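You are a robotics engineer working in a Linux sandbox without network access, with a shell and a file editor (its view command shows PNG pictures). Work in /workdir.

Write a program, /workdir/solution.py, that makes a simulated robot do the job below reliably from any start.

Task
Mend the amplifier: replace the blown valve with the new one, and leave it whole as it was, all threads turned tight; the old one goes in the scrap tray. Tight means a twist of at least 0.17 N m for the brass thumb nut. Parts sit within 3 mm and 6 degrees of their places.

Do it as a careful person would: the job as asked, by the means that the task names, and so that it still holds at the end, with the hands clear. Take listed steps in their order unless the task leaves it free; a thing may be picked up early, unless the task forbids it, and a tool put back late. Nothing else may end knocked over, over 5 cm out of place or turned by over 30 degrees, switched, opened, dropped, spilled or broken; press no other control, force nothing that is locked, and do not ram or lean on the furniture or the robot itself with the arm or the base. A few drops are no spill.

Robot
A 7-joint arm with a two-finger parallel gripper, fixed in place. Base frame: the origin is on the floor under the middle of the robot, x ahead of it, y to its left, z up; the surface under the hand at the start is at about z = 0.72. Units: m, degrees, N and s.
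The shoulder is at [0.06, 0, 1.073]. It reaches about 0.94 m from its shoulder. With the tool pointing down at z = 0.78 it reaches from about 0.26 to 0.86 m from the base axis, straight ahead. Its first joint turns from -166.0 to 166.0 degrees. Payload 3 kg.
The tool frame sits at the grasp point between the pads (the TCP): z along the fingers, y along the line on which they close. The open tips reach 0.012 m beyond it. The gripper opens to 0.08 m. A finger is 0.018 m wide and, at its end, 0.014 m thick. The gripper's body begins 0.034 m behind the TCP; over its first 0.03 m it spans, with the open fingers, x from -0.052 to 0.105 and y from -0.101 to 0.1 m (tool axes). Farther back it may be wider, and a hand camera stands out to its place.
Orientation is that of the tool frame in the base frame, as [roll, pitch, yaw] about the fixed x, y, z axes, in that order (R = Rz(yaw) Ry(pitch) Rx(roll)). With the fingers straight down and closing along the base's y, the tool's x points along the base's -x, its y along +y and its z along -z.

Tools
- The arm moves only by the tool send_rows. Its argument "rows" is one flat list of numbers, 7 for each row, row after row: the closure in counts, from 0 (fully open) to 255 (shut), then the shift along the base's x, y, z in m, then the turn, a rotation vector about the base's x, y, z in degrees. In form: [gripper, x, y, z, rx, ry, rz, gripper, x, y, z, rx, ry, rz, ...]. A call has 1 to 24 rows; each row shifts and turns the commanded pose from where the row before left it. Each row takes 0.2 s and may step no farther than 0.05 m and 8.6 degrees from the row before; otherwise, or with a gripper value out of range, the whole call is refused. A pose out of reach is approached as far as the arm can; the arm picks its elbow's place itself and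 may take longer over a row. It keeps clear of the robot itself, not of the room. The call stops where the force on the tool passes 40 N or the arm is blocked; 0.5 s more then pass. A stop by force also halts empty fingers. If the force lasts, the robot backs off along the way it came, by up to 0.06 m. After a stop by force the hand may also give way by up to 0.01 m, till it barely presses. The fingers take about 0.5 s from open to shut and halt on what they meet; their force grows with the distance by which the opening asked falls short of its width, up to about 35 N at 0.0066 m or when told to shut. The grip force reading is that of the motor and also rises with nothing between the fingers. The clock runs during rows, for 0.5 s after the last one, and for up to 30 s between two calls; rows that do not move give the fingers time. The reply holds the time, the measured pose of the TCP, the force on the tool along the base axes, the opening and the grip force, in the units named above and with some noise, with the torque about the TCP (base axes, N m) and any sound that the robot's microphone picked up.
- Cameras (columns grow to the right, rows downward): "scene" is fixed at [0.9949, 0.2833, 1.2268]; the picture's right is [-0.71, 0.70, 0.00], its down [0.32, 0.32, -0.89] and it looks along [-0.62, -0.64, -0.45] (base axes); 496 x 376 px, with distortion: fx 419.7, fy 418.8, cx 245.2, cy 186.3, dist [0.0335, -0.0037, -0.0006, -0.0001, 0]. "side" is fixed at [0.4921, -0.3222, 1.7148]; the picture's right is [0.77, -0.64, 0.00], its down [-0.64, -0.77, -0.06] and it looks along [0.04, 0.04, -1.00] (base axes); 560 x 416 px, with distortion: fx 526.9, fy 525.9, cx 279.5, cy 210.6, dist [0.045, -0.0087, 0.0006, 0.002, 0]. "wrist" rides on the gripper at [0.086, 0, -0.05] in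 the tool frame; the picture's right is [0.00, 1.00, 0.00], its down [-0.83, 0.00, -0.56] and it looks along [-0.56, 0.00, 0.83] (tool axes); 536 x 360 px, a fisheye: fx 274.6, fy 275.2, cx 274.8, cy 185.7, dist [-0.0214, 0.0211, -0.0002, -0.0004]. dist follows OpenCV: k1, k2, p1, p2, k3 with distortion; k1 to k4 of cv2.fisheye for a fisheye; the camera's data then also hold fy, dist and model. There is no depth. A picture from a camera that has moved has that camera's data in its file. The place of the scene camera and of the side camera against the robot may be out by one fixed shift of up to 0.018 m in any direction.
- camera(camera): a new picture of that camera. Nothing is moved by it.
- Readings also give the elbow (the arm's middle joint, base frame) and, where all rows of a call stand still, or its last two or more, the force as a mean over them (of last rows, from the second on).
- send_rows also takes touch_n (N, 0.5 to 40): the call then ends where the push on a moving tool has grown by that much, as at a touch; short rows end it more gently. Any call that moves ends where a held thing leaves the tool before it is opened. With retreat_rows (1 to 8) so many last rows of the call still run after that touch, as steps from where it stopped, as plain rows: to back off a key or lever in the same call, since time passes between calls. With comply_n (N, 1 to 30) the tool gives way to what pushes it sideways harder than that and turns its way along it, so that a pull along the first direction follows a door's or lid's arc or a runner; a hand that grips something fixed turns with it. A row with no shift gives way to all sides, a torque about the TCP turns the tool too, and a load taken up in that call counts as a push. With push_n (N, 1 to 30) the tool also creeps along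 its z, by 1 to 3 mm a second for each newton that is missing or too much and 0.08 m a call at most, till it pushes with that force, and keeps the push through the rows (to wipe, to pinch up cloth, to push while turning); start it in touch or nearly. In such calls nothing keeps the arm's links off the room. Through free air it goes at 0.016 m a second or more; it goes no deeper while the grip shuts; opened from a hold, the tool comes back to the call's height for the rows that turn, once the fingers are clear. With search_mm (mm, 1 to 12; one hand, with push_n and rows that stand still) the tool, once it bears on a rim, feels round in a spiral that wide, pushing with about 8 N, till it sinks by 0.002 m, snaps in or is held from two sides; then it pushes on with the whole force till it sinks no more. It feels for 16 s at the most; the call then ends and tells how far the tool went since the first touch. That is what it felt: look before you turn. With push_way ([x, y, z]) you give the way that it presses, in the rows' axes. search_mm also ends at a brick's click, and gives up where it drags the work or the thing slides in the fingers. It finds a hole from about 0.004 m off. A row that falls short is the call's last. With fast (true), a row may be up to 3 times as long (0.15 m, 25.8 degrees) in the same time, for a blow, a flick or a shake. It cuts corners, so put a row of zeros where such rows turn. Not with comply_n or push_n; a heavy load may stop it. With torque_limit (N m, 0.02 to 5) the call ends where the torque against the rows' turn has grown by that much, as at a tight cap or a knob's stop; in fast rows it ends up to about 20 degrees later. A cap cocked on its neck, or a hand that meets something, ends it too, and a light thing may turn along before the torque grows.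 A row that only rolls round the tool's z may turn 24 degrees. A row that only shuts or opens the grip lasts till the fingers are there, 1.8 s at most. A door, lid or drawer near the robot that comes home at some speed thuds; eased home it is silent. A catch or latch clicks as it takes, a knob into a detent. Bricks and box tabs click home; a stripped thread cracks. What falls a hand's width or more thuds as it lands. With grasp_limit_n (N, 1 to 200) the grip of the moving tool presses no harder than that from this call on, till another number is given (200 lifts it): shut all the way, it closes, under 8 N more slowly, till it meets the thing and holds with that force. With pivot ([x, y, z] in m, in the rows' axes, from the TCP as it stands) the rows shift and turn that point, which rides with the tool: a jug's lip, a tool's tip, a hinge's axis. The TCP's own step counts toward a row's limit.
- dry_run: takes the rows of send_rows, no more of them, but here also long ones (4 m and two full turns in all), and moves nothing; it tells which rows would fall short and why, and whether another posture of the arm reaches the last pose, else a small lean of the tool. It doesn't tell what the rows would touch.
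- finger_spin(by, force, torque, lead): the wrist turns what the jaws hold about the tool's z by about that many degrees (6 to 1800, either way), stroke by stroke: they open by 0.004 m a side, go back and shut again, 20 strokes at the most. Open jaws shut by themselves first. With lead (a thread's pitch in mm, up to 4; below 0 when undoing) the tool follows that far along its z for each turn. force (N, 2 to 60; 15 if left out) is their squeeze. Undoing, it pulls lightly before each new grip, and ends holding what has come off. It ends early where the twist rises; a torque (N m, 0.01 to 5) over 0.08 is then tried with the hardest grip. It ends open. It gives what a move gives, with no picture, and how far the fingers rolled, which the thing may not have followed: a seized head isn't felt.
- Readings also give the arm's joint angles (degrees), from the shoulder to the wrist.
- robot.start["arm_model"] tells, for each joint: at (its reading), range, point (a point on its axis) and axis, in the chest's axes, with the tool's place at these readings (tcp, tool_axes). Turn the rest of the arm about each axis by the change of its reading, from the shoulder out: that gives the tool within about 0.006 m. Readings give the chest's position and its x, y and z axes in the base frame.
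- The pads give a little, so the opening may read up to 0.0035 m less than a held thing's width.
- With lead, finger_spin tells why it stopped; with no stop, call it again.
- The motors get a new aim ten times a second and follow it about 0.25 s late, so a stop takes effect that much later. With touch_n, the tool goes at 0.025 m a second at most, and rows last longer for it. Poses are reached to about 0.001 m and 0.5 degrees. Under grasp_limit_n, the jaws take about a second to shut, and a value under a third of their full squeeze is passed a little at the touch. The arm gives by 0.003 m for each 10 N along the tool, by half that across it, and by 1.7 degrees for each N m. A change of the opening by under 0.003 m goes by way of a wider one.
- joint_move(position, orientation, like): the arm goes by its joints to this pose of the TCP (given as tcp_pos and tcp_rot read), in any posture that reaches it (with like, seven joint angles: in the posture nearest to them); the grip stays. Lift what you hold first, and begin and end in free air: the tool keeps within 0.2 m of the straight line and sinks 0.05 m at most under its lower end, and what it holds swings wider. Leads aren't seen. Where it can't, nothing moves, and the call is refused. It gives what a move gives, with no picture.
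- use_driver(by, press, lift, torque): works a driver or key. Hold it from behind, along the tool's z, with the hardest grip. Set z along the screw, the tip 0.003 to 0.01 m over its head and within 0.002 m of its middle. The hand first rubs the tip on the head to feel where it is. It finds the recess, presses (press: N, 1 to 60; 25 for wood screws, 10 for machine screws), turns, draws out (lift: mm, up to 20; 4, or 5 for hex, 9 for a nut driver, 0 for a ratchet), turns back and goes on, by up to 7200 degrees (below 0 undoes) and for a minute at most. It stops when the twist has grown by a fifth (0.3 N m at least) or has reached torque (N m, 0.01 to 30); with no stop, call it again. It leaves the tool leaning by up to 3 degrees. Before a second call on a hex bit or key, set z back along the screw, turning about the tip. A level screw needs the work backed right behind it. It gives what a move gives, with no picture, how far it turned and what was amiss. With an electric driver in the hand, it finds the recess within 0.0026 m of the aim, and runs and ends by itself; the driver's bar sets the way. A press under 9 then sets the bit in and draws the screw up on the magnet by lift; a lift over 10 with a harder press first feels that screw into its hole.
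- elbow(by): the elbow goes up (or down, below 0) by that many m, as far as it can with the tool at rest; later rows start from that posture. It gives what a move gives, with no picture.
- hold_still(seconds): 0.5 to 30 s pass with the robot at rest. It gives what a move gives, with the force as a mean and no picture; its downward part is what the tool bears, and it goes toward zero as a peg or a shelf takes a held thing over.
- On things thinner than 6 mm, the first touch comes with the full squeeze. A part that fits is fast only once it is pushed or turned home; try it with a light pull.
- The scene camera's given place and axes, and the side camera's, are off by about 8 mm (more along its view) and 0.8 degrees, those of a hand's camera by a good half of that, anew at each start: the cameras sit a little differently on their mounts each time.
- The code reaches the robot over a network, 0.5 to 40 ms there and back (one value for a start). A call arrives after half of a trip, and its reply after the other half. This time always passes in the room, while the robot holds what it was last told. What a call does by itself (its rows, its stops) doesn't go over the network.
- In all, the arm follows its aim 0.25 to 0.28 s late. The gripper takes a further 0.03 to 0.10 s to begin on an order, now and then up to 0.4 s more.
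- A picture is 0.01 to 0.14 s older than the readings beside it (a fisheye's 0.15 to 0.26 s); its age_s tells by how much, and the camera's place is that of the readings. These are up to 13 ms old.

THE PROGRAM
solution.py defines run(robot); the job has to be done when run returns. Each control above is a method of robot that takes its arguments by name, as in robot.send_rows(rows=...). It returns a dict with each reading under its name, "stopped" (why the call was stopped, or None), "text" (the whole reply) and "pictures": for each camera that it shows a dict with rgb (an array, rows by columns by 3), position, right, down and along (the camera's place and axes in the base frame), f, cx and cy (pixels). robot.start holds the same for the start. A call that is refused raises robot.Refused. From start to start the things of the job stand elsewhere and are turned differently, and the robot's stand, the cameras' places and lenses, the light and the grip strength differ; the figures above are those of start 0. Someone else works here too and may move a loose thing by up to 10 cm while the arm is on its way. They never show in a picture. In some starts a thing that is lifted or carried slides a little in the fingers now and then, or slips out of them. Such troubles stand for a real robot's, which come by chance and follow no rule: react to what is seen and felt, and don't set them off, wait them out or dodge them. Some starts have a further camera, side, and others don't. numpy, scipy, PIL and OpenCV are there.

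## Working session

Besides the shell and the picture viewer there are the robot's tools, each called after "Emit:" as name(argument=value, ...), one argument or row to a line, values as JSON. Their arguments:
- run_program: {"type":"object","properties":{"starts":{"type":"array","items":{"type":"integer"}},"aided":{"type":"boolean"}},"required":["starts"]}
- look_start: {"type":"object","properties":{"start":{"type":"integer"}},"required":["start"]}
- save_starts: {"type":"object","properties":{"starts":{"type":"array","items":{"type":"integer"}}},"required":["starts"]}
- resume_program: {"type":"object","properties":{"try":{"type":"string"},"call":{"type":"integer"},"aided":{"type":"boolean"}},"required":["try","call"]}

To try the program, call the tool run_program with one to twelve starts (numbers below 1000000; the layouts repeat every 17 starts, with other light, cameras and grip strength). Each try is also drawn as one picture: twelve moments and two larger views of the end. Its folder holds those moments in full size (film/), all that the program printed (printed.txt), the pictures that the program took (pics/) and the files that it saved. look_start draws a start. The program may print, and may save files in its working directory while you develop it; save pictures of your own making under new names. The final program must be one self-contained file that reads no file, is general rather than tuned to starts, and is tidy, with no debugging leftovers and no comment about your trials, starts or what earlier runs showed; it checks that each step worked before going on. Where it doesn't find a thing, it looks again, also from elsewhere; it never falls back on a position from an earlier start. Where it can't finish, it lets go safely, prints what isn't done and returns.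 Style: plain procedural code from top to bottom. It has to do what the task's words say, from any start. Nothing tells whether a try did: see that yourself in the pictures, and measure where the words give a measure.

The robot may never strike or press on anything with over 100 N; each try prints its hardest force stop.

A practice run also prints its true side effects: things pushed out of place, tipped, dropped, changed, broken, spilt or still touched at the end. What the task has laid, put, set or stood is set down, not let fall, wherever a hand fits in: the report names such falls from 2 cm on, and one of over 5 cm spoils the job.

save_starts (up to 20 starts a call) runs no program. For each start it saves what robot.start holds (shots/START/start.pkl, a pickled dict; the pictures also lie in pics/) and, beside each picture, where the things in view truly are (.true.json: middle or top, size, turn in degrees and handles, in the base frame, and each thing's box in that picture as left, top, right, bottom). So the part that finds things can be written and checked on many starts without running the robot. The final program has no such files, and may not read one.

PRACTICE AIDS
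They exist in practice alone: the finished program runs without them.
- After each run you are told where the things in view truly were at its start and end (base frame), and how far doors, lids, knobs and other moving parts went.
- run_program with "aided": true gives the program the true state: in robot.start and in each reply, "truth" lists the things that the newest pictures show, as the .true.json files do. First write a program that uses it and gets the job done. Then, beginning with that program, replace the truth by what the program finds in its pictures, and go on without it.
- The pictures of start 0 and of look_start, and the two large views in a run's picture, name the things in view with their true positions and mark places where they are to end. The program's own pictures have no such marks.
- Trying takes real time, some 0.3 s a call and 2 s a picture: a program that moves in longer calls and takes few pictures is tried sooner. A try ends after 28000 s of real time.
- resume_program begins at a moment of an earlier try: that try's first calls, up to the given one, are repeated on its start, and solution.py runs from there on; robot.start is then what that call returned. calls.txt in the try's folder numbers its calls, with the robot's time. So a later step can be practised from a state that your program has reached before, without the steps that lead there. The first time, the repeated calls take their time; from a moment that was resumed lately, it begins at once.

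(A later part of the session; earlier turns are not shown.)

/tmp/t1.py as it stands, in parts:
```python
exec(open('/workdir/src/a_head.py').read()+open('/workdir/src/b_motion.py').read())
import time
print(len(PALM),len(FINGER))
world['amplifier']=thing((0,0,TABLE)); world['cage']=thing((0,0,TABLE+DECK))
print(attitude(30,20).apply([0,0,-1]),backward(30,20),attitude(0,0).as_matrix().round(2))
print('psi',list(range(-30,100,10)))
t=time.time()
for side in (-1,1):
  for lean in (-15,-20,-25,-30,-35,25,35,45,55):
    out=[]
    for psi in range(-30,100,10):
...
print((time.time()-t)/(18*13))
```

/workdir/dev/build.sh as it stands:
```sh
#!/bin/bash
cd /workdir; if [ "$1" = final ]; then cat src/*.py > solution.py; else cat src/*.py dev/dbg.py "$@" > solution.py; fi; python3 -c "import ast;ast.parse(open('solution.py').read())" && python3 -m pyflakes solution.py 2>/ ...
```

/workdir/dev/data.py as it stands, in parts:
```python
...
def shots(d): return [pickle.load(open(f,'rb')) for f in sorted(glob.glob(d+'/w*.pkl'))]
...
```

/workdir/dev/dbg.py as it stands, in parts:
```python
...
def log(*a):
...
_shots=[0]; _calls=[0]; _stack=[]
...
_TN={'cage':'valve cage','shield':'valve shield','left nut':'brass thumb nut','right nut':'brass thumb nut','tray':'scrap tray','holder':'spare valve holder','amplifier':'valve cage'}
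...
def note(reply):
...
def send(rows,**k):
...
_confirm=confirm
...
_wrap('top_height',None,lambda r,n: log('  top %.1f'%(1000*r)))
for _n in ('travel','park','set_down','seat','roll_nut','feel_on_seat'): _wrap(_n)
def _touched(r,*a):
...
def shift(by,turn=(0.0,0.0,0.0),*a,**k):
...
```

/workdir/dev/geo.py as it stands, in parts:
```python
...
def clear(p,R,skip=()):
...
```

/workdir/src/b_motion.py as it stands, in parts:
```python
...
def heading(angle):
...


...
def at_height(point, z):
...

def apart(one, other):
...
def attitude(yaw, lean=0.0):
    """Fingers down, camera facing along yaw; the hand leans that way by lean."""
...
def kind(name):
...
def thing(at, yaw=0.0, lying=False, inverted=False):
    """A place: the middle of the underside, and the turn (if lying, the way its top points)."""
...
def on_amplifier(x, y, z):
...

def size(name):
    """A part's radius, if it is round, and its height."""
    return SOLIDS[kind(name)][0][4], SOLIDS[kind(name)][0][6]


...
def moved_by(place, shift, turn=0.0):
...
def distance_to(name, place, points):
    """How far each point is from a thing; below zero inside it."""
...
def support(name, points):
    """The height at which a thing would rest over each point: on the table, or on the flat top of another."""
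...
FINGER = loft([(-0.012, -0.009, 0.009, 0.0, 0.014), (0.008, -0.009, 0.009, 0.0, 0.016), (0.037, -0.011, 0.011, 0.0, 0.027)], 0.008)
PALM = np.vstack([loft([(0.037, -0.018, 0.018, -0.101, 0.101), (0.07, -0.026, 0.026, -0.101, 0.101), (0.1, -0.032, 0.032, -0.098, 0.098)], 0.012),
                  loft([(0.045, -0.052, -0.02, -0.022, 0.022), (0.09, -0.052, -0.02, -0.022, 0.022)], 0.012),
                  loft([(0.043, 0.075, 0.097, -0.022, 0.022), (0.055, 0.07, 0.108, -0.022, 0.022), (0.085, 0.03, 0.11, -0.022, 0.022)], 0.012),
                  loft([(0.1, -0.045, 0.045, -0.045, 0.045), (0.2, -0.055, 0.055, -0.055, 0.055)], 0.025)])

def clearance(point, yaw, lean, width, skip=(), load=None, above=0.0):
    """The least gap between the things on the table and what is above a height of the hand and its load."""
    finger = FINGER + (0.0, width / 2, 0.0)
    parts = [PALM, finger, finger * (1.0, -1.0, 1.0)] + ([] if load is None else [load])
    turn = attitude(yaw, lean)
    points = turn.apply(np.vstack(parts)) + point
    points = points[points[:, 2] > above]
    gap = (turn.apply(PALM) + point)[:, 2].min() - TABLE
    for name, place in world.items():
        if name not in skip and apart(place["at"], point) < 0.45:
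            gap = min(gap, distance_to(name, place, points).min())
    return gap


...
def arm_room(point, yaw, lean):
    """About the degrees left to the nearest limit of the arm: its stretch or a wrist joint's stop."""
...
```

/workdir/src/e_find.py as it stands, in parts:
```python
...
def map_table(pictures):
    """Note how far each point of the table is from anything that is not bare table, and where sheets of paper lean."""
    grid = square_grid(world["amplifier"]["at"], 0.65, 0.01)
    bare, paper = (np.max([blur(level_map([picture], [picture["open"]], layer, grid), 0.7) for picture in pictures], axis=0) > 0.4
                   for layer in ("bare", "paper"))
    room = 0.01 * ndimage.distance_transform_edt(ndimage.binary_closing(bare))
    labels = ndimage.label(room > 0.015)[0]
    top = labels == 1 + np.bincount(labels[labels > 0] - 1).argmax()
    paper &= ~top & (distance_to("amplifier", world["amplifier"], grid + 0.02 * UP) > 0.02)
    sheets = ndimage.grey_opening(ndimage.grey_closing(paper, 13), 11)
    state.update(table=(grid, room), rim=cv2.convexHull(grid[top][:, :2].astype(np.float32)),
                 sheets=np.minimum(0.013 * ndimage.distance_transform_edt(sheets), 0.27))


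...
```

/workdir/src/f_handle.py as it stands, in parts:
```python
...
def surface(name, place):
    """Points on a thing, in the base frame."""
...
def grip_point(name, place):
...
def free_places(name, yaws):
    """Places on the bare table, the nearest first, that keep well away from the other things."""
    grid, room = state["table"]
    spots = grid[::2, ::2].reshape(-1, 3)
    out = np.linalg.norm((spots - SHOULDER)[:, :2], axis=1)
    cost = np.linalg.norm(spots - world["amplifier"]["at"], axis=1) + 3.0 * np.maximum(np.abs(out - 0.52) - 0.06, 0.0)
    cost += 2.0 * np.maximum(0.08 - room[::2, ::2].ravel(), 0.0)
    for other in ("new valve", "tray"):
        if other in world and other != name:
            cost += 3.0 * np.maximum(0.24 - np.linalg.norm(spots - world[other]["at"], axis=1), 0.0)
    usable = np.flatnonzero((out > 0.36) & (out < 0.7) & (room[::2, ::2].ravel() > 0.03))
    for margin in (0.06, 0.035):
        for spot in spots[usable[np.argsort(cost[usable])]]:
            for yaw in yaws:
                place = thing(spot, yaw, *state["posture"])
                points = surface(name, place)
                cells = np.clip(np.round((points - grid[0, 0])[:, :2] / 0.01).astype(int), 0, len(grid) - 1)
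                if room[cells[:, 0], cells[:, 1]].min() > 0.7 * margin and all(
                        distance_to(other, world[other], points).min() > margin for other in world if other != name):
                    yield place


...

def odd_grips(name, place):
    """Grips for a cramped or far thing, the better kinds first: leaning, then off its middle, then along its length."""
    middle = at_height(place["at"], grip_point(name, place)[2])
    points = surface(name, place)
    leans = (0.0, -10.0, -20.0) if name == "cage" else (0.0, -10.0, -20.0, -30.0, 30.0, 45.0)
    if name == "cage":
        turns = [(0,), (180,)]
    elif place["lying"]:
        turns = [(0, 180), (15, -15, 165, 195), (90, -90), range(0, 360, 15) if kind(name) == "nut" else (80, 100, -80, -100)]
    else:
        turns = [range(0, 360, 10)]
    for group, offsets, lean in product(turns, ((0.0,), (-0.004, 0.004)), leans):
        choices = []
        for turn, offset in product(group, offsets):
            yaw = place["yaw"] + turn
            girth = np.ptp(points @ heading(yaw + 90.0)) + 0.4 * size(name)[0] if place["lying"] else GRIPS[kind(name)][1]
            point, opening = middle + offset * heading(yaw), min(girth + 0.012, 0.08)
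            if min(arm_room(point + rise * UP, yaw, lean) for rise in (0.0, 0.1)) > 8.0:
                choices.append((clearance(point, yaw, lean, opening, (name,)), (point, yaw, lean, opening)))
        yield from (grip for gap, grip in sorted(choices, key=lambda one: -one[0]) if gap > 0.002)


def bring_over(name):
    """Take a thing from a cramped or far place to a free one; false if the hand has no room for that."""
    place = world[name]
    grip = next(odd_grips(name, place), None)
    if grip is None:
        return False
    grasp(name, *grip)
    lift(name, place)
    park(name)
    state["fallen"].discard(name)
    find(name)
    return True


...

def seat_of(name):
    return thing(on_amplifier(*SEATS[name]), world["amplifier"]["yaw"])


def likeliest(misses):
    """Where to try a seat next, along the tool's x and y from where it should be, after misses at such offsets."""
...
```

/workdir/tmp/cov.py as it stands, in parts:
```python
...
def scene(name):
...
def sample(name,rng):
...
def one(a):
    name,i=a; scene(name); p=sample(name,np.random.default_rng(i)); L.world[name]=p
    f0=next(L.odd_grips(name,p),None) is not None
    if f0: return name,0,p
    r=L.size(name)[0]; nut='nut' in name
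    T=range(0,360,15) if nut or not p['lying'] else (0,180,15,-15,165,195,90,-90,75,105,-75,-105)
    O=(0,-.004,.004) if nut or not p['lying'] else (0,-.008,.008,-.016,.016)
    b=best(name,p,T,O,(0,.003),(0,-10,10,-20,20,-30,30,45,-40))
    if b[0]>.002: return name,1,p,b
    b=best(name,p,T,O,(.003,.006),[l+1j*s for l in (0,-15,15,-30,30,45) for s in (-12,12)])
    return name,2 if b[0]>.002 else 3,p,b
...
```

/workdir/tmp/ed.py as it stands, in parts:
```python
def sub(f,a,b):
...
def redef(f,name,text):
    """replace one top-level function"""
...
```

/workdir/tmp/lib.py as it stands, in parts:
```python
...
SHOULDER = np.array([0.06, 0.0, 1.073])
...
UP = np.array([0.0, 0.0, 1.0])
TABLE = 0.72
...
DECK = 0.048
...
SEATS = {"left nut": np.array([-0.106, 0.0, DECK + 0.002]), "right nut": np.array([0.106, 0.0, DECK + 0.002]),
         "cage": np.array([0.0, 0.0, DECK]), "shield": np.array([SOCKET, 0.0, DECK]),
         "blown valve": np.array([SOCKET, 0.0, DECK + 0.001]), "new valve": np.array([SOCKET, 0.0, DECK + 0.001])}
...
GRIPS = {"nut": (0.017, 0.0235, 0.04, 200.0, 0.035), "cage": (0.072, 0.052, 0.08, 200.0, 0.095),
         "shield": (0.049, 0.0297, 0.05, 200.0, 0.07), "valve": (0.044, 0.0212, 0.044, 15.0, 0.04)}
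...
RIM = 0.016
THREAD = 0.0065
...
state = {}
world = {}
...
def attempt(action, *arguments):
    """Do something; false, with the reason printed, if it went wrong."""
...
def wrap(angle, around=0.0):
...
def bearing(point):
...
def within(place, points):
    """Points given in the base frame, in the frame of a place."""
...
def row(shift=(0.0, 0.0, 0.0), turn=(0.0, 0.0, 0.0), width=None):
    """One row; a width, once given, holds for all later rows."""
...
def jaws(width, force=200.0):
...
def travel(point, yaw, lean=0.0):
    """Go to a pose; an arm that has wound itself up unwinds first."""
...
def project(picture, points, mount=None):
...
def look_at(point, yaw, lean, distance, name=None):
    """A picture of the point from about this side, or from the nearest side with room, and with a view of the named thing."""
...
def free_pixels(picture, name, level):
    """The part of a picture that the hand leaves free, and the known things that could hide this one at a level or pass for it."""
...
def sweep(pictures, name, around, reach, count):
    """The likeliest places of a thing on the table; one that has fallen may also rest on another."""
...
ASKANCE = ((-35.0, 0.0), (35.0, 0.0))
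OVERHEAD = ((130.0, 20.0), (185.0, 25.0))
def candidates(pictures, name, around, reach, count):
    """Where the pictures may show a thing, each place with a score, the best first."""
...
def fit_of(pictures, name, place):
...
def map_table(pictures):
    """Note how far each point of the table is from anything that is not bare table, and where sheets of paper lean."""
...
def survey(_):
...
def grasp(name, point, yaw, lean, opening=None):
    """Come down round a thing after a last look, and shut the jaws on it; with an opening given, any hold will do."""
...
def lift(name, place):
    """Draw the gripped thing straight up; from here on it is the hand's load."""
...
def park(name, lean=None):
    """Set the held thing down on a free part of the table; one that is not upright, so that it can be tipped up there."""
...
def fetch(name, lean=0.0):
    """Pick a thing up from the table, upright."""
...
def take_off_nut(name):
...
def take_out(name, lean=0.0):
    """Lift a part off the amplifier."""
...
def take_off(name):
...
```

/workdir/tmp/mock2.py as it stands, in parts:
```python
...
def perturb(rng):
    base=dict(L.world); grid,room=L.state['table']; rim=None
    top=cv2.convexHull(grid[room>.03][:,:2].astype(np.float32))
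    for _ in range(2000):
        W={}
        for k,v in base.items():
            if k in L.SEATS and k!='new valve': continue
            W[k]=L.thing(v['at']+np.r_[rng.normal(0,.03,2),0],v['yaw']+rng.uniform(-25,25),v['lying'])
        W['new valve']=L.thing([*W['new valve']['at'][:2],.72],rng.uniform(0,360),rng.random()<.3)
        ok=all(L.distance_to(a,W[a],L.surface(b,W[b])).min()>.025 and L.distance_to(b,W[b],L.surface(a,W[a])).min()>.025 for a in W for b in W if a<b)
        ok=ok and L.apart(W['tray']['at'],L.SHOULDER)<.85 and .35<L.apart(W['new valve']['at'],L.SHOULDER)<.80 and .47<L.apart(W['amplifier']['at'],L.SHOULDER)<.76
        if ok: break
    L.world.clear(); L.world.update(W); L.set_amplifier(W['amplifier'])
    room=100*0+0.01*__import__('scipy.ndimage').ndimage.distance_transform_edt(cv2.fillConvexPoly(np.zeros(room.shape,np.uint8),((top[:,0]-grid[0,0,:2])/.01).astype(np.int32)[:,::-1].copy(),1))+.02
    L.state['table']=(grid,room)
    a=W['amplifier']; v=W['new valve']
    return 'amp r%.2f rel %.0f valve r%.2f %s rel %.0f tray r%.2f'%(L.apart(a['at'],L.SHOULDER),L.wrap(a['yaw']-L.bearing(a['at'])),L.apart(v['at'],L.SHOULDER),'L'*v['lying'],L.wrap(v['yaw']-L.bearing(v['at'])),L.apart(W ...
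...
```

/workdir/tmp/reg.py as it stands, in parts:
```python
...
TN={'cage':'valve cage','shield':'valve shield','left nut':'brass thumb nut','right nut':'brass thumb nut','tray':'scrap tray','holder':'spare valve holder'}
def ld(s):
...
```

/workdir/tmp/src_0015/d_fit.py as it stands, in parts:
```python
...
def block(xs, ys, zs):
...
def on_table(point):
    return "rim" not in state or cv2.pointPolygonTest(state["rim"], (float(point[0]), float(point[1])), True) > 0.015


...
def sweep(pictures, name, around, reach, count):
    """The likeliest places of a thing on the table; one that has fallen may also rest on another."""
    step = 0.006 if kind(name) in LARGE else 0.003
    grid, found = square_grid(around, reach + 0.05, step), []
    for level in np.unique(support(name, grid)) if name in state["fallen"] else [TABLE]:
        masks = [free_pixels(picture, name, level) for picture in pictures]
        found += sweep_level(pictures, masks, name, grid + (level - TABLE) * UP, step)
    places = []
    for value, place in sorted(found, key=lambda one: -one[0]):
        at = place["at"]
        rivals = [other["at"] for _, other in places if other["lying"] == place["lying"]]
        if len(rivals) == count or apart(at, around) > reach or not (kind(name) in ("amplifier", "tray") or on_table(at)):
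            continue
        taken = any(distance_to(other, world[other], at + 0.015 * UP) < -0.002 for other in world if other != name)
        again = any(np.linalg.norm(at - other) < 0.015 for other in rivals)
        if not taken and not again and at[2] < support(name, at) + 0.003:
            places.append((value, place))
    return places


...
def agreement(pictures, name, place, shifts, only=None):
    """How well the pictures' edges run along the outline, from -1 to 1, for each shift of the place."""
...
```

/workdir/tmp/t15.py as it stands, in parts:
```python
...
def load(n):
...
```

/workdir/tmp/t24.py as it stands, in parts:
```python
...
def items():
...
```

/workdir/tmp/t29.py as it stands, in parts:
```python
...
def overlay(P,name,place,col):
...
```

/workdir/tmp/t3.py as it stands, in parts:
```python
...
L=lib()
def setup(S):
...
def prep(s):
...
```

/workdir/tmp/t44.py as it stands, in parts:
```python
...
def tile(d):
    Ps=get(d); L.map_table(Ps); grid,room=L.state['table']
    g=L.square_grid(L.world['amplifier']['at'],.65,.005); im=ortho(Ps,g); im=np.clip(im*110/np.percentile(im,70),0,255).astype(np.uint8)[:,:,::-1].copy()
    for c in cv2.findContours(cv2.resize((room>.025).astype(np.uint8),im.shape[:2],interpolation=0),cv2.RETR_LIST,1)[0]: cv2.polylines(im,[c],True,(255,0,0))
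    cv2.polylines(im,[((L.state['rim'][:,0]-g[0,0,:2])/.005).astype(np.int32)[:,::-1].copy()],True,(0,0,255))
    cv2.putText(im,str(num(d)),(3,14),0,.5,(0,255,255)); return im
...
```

View /workdir/tmp/m.png

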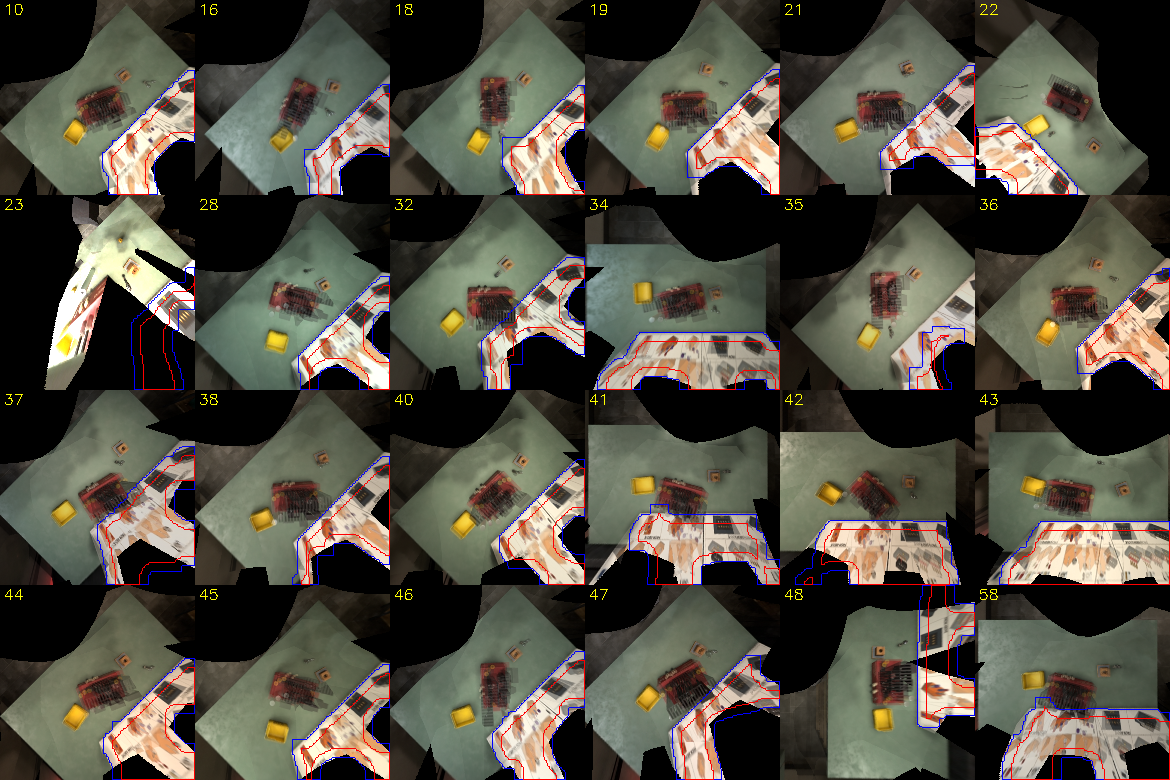

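```bash
cd /workdir && python3 - <<'E'
import sys; sys.path.insert(0,'tmp')
from ed import *
redef('b_motion.py','clearance','''def table_map(layer, points):
    """The values of one of the table's maps under points."""
    grid = state["table"]["grid"]
    cells = np.clip(np.round((points - grid[0, 0])[:, :2] / 0.01).astype(int), 0, len(grid) - 1)
    return state["table"][layer][cells[:, 0], cells[:, 1]]


def clearance(point, yaw, lean, width, skip=(), load=None, above=0.0):
    """The least gap between the things on the table and what is above a height of the hand and its load."""
    finger = FINGER + (0.0, width / 2, 0.0)
    parts = [PALM, finger, finger * (1.0, -1.0, 1.0)] + ([] if load is None else [load])
    points = attitude(yaw, lean).apply(np.vstack(parts)) + point
    palm, points = points[:len(PALM)], points[points[:, 2] > above]
    gap = np.min(palm[:, 2] - (table_map("ground", palm) if "table" in state else TABLE))
    for name, place in world.items():
        if name not in skip and apart(place["at"], point) < 0.45:
            gap = min(gap, distance_to(name, place, points).min())
    return gap
''')
sub('e_find.py','''    state.update(table=(grid, room), rim=cv2.convexHull(grid[top][:, :2].astype(np.float32)),
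                 sheets=np.minimum(0.013 * ndimage.distance_transform_edt(sheets), 0.27))
''','''    state["table"] = {"grid": grid, "room": room, "rim": cv2.convexHull(grid[top][:, :2].astype(np.float32)),
                      "ground": TABLE + np.minimum(0.013 * ndimage.distance_transform_edt(sheets), 0.27)}
''')
sub('e_find.py','''and where sheets of paper lean."""''','''and how leaning leaflets rise from it."""''')
sub('d_fit.py','''"rim" not in state or cv2.pointPolygonTest(state["rim"], ''','''"table" not in state or cv2.pointPolygonTest(state["table"]["rim"], ''')
sub('f_handle.py','''    grid, room = state["table"]
    spots = grid[::2, ::2].reshape(-1, 3)
    out = np.linalg.norm((spots - SHOULDER)[:, :2], axis=1)
''','''    spots = state["table"]["grid"][::2, ::2].reshape(-1, 3)
    out, room = np.linalg.norm((spots - SHOULDER)[:, :2], axis=1), table_map("room", spots)
''')
sub('f_handle.py','''np.maximum(0.08 - room[::2, ::2].ravel(), 0.0)''','''np.maximum(0.08 - room, 0.0)''')
sub('f_handle.py','''(room[::2, ::2].ravel() > 0.03)''','''(room > 0.03)''')
sub('f_handle.py','''                cells = np.clip(np.round((points - grid[0, 0])[:, :2] / 0.01).astype(int), 0, len(grid) - 1)
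                if room[cells[:, 0], cells[:, 1]].min() > 0.7 * margin and all(''','''                if table_map("room", points).min() > 0.7 * margin and all(''')
sub('f_handle.py','''        grid, room = state["table"]
        room[np.linalg.norm((grid - goal)[..., :2], axis=-1) < 0.06] = 0.0''','''        state["table"]["room"][np.linalg.norm((state["table"]["grid"] - goal)[..., :2], axis=-1) < 0.06] = 0.0''')
sub('d_fit.py','''    for level in np.unique(support(name, grid)) if name in state["fallen"] else [TABLE]:
''','''    highest = TABLE + (0.0 if name not in state["fallen"] else 0.2 if kind(name) == "nut" else DECK + 0.001)
    for level in [one for one in np.unique(support(name, grid)) if one <= highest]:
''')
redef('d_fit.py','snap','''def rests(name, place):
    """The heights at which a thing near a place may rest: it may be in the holder, or a nut may be back on its stud."""
    if kind(name) in ("valve", "nut") and "holder" in world and apart(place["at"], world["holder"]["at"]) < 0.07:
        return TABLE + np.array([0.0, 0.008, 0.017, 0.026])
    if kind(name) == "nut" and not place["lying"] and apart(place["at"], seat_of(name)["at"]) < 0.012:
        return seat_of(name)["at"][2] + np.array([THREAD, RIM])
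    return [place["at"][2]]


def snap(pictures, name, place):
    """The place nearby whose outline agrees best with the pictures."""
    heights, steps = rests(name, place), np.arange(-0.009, 0.0091, 0.0015)
    turns = np.arange(-2, 3) * 6.0 if place["lying"] else [0.0] if size(name)[0] else np.arange(-2, 3) * 3.0
    shifts = block(*[(2.0 if len(heights) > 2 else 1.0) * steps] * 2, [0.0])
    if place["lying"] and kind(name) == "valve":
        shifts = steps[:, None] * heading(place["yaw"] + 90.0)
    choices = []
    for height, turn in product(heights, turns):
        start = moved_by(place, (height - place["at"][2]) * UP, turn)
        values = agreement(pictures, name, start, shifts)
        choices.append((values.max(), moved_by(start, shifts[values.argmax()])))
    return max(choices, key=lambda one: one[0])
''')
sub('f_handle.py','''def seat_of(name):
    return thing(on_amplifier(*SEATS[name]), world["amplifier"]["yaw"])


''','')
sub('b_motion.py','''def size(name):''','''def seat_of(name):
    return thing(on_amplifier(*SEATS[name]), world["amplifier"]["yaw"])


def size(name):''')
redef('f_handle.py','odd_grips','''def odd_grip(name, place, least):
    """A grip for a cramped or far thing, or None. Plain ones go before leaning ones, off-centre ones and lengthwise ones."""
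    middle = at_height(place["at"], max(grip_point(name, place)[2], place["at"][2] + 0.0175))
    points, slides = surface(name, place), (0.008, 0.016) if place["lying"] and kind(name) != "nut" else (0.004,)
    leans = (0.0, -10.0, -20.0) + (() if name == "cage" else (10.0, 20.0, -30.0, 30.0, 45.0, -40.0))
    if name == "cage":
        turns = [(0,), (180,)]
    elif place["lying"]:
        turns = [(0, 180), (15, -15, 165, 195), (90, -90), range(0, 360, 15) if kind(name) == "nut" else (75, 105, -75, -105)]
    else:
        turns = [range(0, 360, 10)]
    for group, rise, slide, lean in product(turns, (0.0, 0.003), (0.0, *slides), leans):
        choices = [(least, None)]
        for turn, offset in product(group, {slide, -slide}):
            yaw = place["yaw"] + turn
            girth = np.ptp(points @ heading(yaw + 90.0)) + 0.4 * size(name)[0] if place["lying"] else GRIPS[kind(name)][1]
            point, opening = middle + offset * heading(yaw) + rise * UP, min(girth + 0.011, 0.08)
            over_it = abs(offset * np.cos(np.radians(turn))) > 0.9 * slide or slide < 0.005
            if over_it and min(arm_room(point + up * UP, yaw, lean) for up in (0.0, 0.1)) > 8.0:
                choices.append((clearance(point, yaw, lean, opening, (name,)), (point, yaw, lean, opening)))
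        grip = max(choices, key=lambda one: one[0])[1]
        if grip:
            return grip
    return None
''')
sub('f_handle.py','''    grip = next(odd_grips(name, place), None)
''','''    grip = odd_grip(name, place, 0.0025) or odd_grip(name, place, -0.002)
''')
E
grep -n "def lib" -A12 tmp/t3.py | cut -c1-160; grep -rn "world%d.pkl" tmp/*.py | cut -c1-200 | head -4; grep -n "FULL" tmp/t3.py tmp/t[0-9].py | head -3 | cut -c1-250
```

```text
tmp/t14.py:18:    pickle.dump((dict(L.world),L.state['table'],L.state['mount']),open('tmp/world%d.pkl'%num(d),'wb'))
tmp/t15.py:4:    w,t,m=pickle.load(open('tmp/world%d.pkl'%n,'rb')); L.world.clear(); L.world.update({k:dict({'inverted':False},**v) for k,v in w.items()}); L.state.update(table=t,mount=m,fitted={'cage
tmp/t22.py:11:        idx=range(6); prep(S[1]); w,_,L.state['mount']=pickle.load(open('tmp/world%d.pkl'%num(d),'rb')); L.set_amplifier(w['amplifier'])
tmp/t31.py:4:    setup(None); w,_,_=pickle.load(open('tmp/world%d.pkl'%num(d),'rb')); L.world.update(w); line='%2d'%(num(d)%17); ay=w['amplifier']['yaw']
tmp/t3.py:19:  for d in FULL:
tmp/t1.py:11:for d in FULL:
tmp/t2.py:6:    d=[x for x in FULL if num(x)==n][0]; S=shots(d); L.state.clear(); L.prepared(S[1]['pic']); p=L.prepared(S[k]['pic'])
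```

```bash
cd /workdir && cat tmp/t14.py | cut -c1-220; grep -n "def setup\|def prep\|def shots" -A4 tmp/t3.py tmp/t1.py tmp/t0.py tmp/vis.py 2>/dev/null | cut -c1-220 | head -30
```

```text
import sys; sys.path.insert(0,'tmp')
from t8 import *
maps=[]
for d in FULL:
    S=shots(d); setup(S); L.state['fitted'].add('blown valve'); prep(S[1]); P=[prep(s) for s in S]; t0=time.time(); T=amp_truth(S)
    mid=L.SHOULDER+.6*L.heading(L.bearing(S[1]['p']))
    c=L.candidates(P[:3],'amplifier',mid,.35,6); line='%d amp %.2f %.2f'%(num(d),c[0][0],c[1][0])
    L.set_amplifier(c[0][1]); L.set_amplifier(L.refine(P[:6],'amplifier',c[0][1],(12,8,5,3,2,1.5),True)); L.map_table(P[:6])
    for n in ('tray','holder','new valve'):
        c=L.candidates(P[:6],n,T['at'],.5,3); line+=' %s %.2f'%(n[0],c[0][0]); L.world[n]=c[0][1]
    t=truth(S,'new valve')[0]; c=L.candidates(P[6:8],'new valve',np.array(t['centre']),.13,3)
    line+=' close '+' '.join('%.2f%s/%.0f'%(v,'L'*p['lying'],1000*L.apart(p['at'],t['centre'])) for v,p in c); L.world['new valve']=c[0][1]
    if c[0][1]['lying']: line+=' pins %s'%[(round(L.pins_shown(P[6:8],'new valve',L.thing(c[0][1]['at'],c[0][1]['yaw']+f,True)),2),round(c[0][1]['yaw']+f-t['yaw'])%360) for f in (0,180)]
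    ay=L.world['amplifier']['yaw']
    for n in ():
        p,lean,span,yaw=L.nut_room(n); line+=' | %d [%d..%d] %d'%(lean,L.wrap(span[0]-ay,90),L.wrap(span[-1]-ay,90),L.wrap(yaw-ay,90))
    print(line,'%.0fs'%(time.time()-t0))
    pickle.dump((dict(L.world),L.state['table'],L.state['mount']),open('tmp/world%d.pkl'%num(d),'wb'))
tmp/t3.py:6:def setup(S):
tmp/t3.py-7-    L.state.clear(); L.world.clear(); L.state.update(mount=np.zeros(6),fallen=set(),unsure=set(),fitted={'cage','shield','left nut','right nut'})
tmp/t3.py:8:def prep(s):
tmp/t3.py-9-    L.state.update(tcp=s['p'],turn=Rot.from_matrix(s['R']),width=s['width']); return L.prepared(s['pic'])
tmp/t3.py-10-def amp_truth(S):
tmp/t3.py-11-    xs={'valve cage':[0],'valve shield':[-.044],'tall output valve':[.004,.044],'brass thumb nut':[-.106,.106]}
tmp/t3.py-12-    c=truth(S,'valve cage')[0]; h=L.heading(c['yaw']); X=[];P=[]
```

```bash
cd /workdir && cat > tmp/t51.py <<'E'
import sys; sys.path.insert(0,'tmp')
from t8 import *
for d in FULL:
    S=shots(d); setup(S); prep(S[1]); P=[prep(s) for s in S[:6]]
    w,_,m=pickle.load(open('tmp/world%d.pkl'%num(d),'rb')); L.world.update({k:dict({'inverted':False},**v) for k,v in w.items()}); L.state['mount']=m
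    L.map_table(P); pickle.dump((w,L.state['table'],m),open('tmp/world%d.pkl'%num(d),'wb')); print(num(d),int((L.state['table']['ground']>.73).sum()),end='; ')
E
python3 tmp/t51.py; grep -n "def load" -A2 tmp/t15.py | cut -c180-400
sed -i "s/grid,room=L.state\['table'\]; rim=None/grid,room=L.state['table']['grid'],L.state['table']['room']/; s/L.state\['table'\]=(grid,room)/L.state['table']=dict(L.state['table'],room=room,ground=room*0+.72)/" tmp/mock2.py
sed -i "s/grid,room=L.state\['table'\]/grid,room=L.state['table']['grid'],L.state['table']['room']/; s/L.state\['rim'\]/L.state['table']['rim']/" tmp/t44.py
sed -i "s/next(L.odd_grips(name,p),None) is not None/L.odd_grip(name,p,.0025) is not None/" tmp/cov.py
cat > tmp/cov2.py <<'E'
import sys; sys.path.insert(0,'tmp')
from cov import *
def two(a):
    name,i=a; scene(name); p=sample(name,np.random.default_rng(i)); L.world[name]=p; t=time.time()
    return (0 if L.odd_grip(name,p,.0025) else 1 if L.odd_grip(name,p,-.002) else 2),time.time()-t
if __name__=='__main__':
  with Pool(2) as P:
    for name in ('blown valve','shield','left nut','right nut'):
        R=np.array(P.map(two,[(name,i) for i in range(100)])); print(name,np.bincount(R[:,0].astype(int),minlength=3),R[:,1].max())
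E
python3 tmp/cov2.py; python3 tmp/mock.py | grep -v mended | cut -c1-200
```

```text
34 3267; 18 2889; 19 2849; 37 3648; 21 2824; 39 2083; 23 3235; 41 5349; 42 4498; 43 4110; 44 2892; 28 3334; 46 3707; 47 3645; 48 3074; 32 3220; 33 2232; 
ted={'cage','shield','left nut','right nut','blown valve'},unsure=set())

blown valve [79 15  6] 0.8632111549377441
shield [91  7  2] 1.007950782775879
left nut [88  9  3] 2.1344780921936035
right nut [73 20  7] 2.0107810497283936
34 t508 cpu 7 lef(-0.02,-0.13 r0.47) rig(0.02,-0.20 r0.46) cag(-0.38,-0.00 r0.46) shi(0.09,-0.26 r0.49) blo(0.24,-0.06 r0.72)
18 t506 cpu 8 lef(-0.01,-0.13 r0.48) rig(0.04,-0.19 r0.51) cag(-0.27,0.14 r0.52) shi(0.10,-0.25 r0.55) blo(0.27,-0.07 r0.77)
19 t505 cpu 7 lef(0.00,-0.13 r0.50) rig(0.14,-0.12 r0.46) cag(0.25,-0.00 r0.57) shi(-0.04,-0.21 r0.47) blo(0.18,0.21 r0.79)
37 t503 cpu 7 lef(0.05,-0.13 r0.56) rig(0.07,-0.22 r0.47) cag(-0.04,-0.24 r0.48) shi(0.17,-0.21 r0.47) blo(0.27,0.01 r0.70)
21 t492 cpu 7 lef(0.06,-0.13 r0.53) rig(0.14,-0.12 r0.52) cag(0.31,-0.03 r0.58) shi(0.06,-0.23 r0.45) blo(0.22,0.17 r0.79)
39 t496 cpu 7 lef(0.03,-0.13 r0.46) rig(0.11,-0.11 r0.54) cag(0.22,-0.11 r0.65) shi(-0.21,0.09 r0.40) blo(0.13,0.26 r0.75)
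23 t495 cpu 7 lef(0.00,-0.13 r0.52) rig(0.09,-0.13 r0.56) cag(0.04,-0.23 r0.46) shi(-0.08,-0.13 r0.49) blo(0.24,0.04 r0.78)
41 t509 cpu 8 lef(0.03,-0.13 r0.51) rig(0.10,-0.17 r0.47) cag(0.21,-0.20 r0.46) shi(-0.04,-0.19 r0.46) blo(0.25,0.04 r0.70) new(-0.21,-0.26 r0.47)
42 t482 cpu 8 lef(0.05,-0.13 r0.46) rig(0.20,-0.07 r0.46) cag(0.30,-0.00 r0.52) shi(0.14,-0.16 r0.40) blo(0.20,0.23 r0.76)
43 t484 cpu 8 lef(0.07,-0.14 r0.46) rig(0.14,-0.19 r0.46) cag(0.29,-0.18 r0.56) shi(-0.22,0.03 r0.60) blo(0.24,0.03 r0.69)
44 t481 cpu 7 lef(-0.06,-0.12 r0.50) rig(0.04,-0.14 r0.44) cag(0.21,-0.09 r0.47) shi(-0.12,-0.18 r0.48) blo(0.22,0.15 r0.70)
28 t535 cpu 8 lef(0.21,0.03 r0.46) rig(0.21,0.11 r0.53) cag(-0.05,-0.38 r0.54) shi(0.28,0.17 r0.55) blo(0.04,0.31 r0.79)
46 t528 cpu 7 lef(-0.04,-0.13 r0.52) rig(-0.21,0.00 r0.46) cag(-0.02,-0.25 r0.49) shi(-0.14,-0.12 r0.43) blo(0.20,-0.17 r0.72)
47 t494 cpu 6 lef(-0.02,-0.16 r0.58) rig(0.07,-0.17 r0.57) cag(-0.03,-0.27 r0.48) shi(0.17,-0.20 r0.54) blo(0.24,0.03 r0.79)
48 t497 cpu 8 lef(0.01,-0.13 r0.53) rig(-0.09,-0.13 r0.49) cag(0.04,-0.23 r0.47) shi(-0.19,-0.13 r0.47) blo(0.24,0.01 r0.78)
32 t558 cpu 7 lef(0.19,-0.11 r0.57) rig(0.17,-0.21 r0.49) cag(0.33,-0.09 r0.56) shi(0.11,-0.27 r0.46) blo(0.24,0.15 r0.82) newL(0.05,-0.17 r0.58) new(0.09,-0.15 r0.58)
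33 t511 cpu 8 lef(-0.05,-0.12 r0.48) rig(0.07,-0.13 r0.56) cag(-0.27,-0.02 r0.46) shi(-0.22,0.09 r0.57) blo(0.26,0.02 r0.81)
```

```bash
cd /workdir && cat > tmp/t52.py <<'E'
import sys; sys.path.insert(0,'tmp')
from reg import *
def test(d,ns,name,show=False):
    S=[pickle.load(open(d+'/w%03d.pkl'%n,'rb')) for n in ns]; Ps=[ld(s) for s in S]; L.state['fallen']={name}
    T=[t for s in S for t in s['truth'] or [] if t['name']==TN.get(name,name)]
    around=L.world[name]['at'] if name in L.world else np.array(T[0]['centre'])
    t=min(T,key=lambda t:L.apart(t['centre'],around)); c=np.array(t['centre'])
    f=lambda v,p:'%.2f(%.0f z%.3f%s)'%(v,1000*L.apart(p['at'],c),p['at'][2],' L%.0f'%p['yaw'] if p['lying'] else '')
    print(d,ns,'truth',c,t.get('tilt'),'sweep',*[f(*x) for x in L.sweep(Ps,name,around,.15,3)],'| cand',*[f(*x) for x in L.candidates(Ps,name,around,.15,3)])
    return Ps,c
if __name__=='__main__':
    Ps,c=test('runs/047_start2',(25,26),'new valve'); Qs,c=test('runs/047_start2',(27,28),'new valve'); test('runs/047_start2',(41,42),'new valve')
    p=L.thing([*c[:2],.768],81,True)
    print([round(L.fit_of([P],'new valve',p),2) for P in Ps+Qs])
    ims=[]
    for P in Ps+Qs:
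        x,y=L.project(P,c).astype(int); a=overlay(P,'new valve',p,(0,255,255)); m=L.free_pixels(P,'new valve',.768)
        g=cv2.resize((np.dstack([P['grey']*m,P['grey']*m,P['grey']*(.5+.5*m)])*255).astype(np.uint8),None,fx=2,fy=2)
        ims.append(np.vstack([cv2.getRectSubPix(i,(260,220),(2.*x,2.*y)) for i in (a,g)]))
    cv2.imwrite('tmp/m.png',np.hstack(ims))
E
python3 tmp/t52.py
```

```text
runs/047_start2 (25, 26) truth [0.65  0.342 0.779] 90 sweep 0.30(11 z0.768 L105) 0.29(20 z0.768) 0.23(19 z0.768 L135) 0.19(6 z0.768 L15) | cand 0.40(3 z0.768 L93) 0.25(13 z0.768 L123) 0.19(16 z0.768) 0.16(4 z0.768 L3)
runs/047_start2 (27, 28) truth [0.65  0.342 0.779] 90 sweep 0.53(23 z0.768 L90) 0.46(40 z0.768 L165) 0.45(7 z0.768) 0.31(120 z0.768) 0.31(18 z0.768 L135) 0.20(121 z0.720) | cand 0.46(40 z0.768 L177) 0.40(9 z0.768) 0.34(24 z0.768 L78) 0.27(117 z0.768) 0.22(109 z0.720) 0.16(18 z0.768 L141)
runs/047_start2 (41, 42) truth [0.65  0.342 0.779] 90 sweep 0.75(211 z0.720 L60) 0.54(22 z0.768) 0.46(6 z0.768 L75) 0.44(200 z0.720) 0.35(127 z0.768) 0.31(212 z0.720 L0) | cand 0.62(7 z0.768 L81) 0.61(214 z0.720 L54) 0.46(18 z0.768) 0.32(126 z0.768) 0.30(212 z0.720 L12) 0.28(204 z0.720)
[np.float64(0.4), np.float64(0.48), np.float64(0.43), np.float64(0.41)]
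```

View /workdir/tmp/m.png

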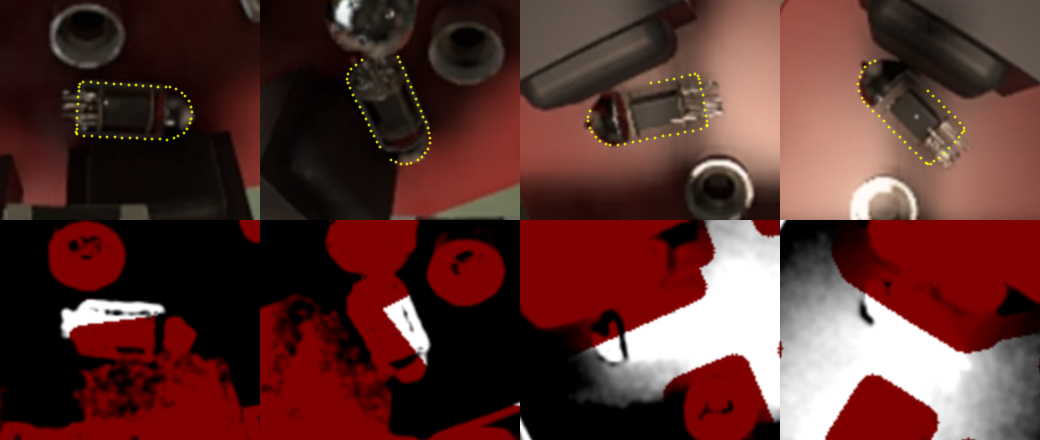

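```bash
cd /workdir && cat > dev/x10.py <<'E'
# practice only: drop parts on the deck again and again, take pictures, pick them up by the truth
def truth_of(name,near):
    T=[t for t in state.get('truth') or [] if t['name']==_TN.get(name,name) and 'centre' in t]
    return min(T,key=lambda t:apart(t['centre'],near)) if T else None
def drops(name,n,rng):
    for k in range(n):
        for _ in range(300):
            c=SEATS[name][:2]+rng.normal(0,.035,2); yaw=state['yaw']+rng.uniform(-90,90); lean=rng.choice([0,0,-20,-30]) if 'nut' in name else 0.0
            if not(abs(c[0])<.12 and -.03<c[1]<.06): continue
            ok=[z for z in np.arange(.80,.93,.01) if clearance(on_amplifier(*c,z-TABLE),yaw,lean,.06,(),state['load'])>.012 and arm_room(on_amplifier(*c,z-TABLE),yaw,lean)>15]
            if ok: break
        travel(on_amplifier(*c,ok[0]-TABLE+.004),yaw,lean)
        jaws(min(.08,state['width']+.012)); send([row()]*2); shift(.04*UP); del state['held'],state['load']
        spot=at_height(state['tcp'],support(name,state['tcp'])); world[name]=thing(spot); state['fallen'].add(name); row(width=0.0)
        aim=spot+.025*UP; first=_shots[0]; seen=[]; _stack.append('drop:'+name)
        for turn,lean in ASKANCE+OVERHEAD:
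            look_at(aim,bearing(aim)+turn,lean,.18+.001*lean); seen.append(truth_of(name,spot))
        _stack.pop(); seen=[t for t in seen if t and apart(t['centre'],spot)<.3]
        if not seen: log('## lost',name); return False
        for again in range(3):
            t=seen[-1] if not again else truth_of(name,world[name]['at']) or t
            c=np.array(t['centre']); tilt=t.get('tilt',0); lying=45<tilt<135; r,h=size(name)
            z=c[2]-(r if lying else h/2+.0005); flat_z=support(name,c)
            world[name]=thing([*c[:2],flat_z if abs(z-flat_z)<.003 else z],t['yaw']+90,lying)
            g=odd_grip(name,world[name],.0025); kindg='A'
            if g is None: g=odd_grip(name,world[name],-.002); kindg='B'
            q=within(world['amplifier'],c)*1000
            log('## drop',name,first,'x%.0f y%.0f z%.0f tilt %s rel %.0f'%(*q,tilt,(t['yaw']+90-world['amplifier']['yaw'])%180),
                g and '%s turn %.0f lean %.0f off %.0f rise %.0f open %.0f gap %.1f'%(kindg,wrap(g[1]-world[name]['yaw']),g[2],1000*apart(g[0],c),1000*(g[0][2]-world[name]['at'][2]),1000*g[3],1000*clearance(*g,(name,))))
            if g is None: return False
            place=world[name]
            def go(): grasp(name,*g); lift(name,place)
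            if attempt(go): log('## got',name,state['width']); break
            if 'held' in state: del state['held'],state['load']; world[name]=place
            jaws(max(.04,min(.08,state['width']+.015))); shift(.05*UP); look_at(aim,bearing(aim)+130,20,.2)
        else: return False
    park(name); return True
def confirm(name):
    if name not in state['fallen']: _confirm(name)
_park10=park
def run(robot):
    state.clear(); world.clear()
    state.update(robot=robot,closure=0.0,mount=np.zeros(6),unsure=set(),fallen=set(),doubted={},rolled=Counter(),knocks=Counter(),fitted={'left nut','right nut','cage','shield','blown valve'})
    note(robot.start); rng=np.random.default_rng(int(1e4*abs(robot.start['pictures']['wrist']['cx'])))
    try:
        survey('')
        for n in ('left nut','right nut'): take_off_nut(n)
        take_off('cage')
        for name,n in (('shield',7),('blown valve',6),('new valve',6)):
            if name=='new valve': fetch(name)
            else: take_out(name)
            if not attempt(drops,name,n,rng): attempt(let_go)
            state['fallen'].discard(name)
    except Exception: log(traceback.format_exc())
    log('END t',state['reply']['t'])
E
sed -i "s/'roll_nut','feel_on_seat'/'roll_nut','feel_on_seat'/" dev/dbg.py; dev/build.sh dev/x10.py
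```

```text
(no output)
```

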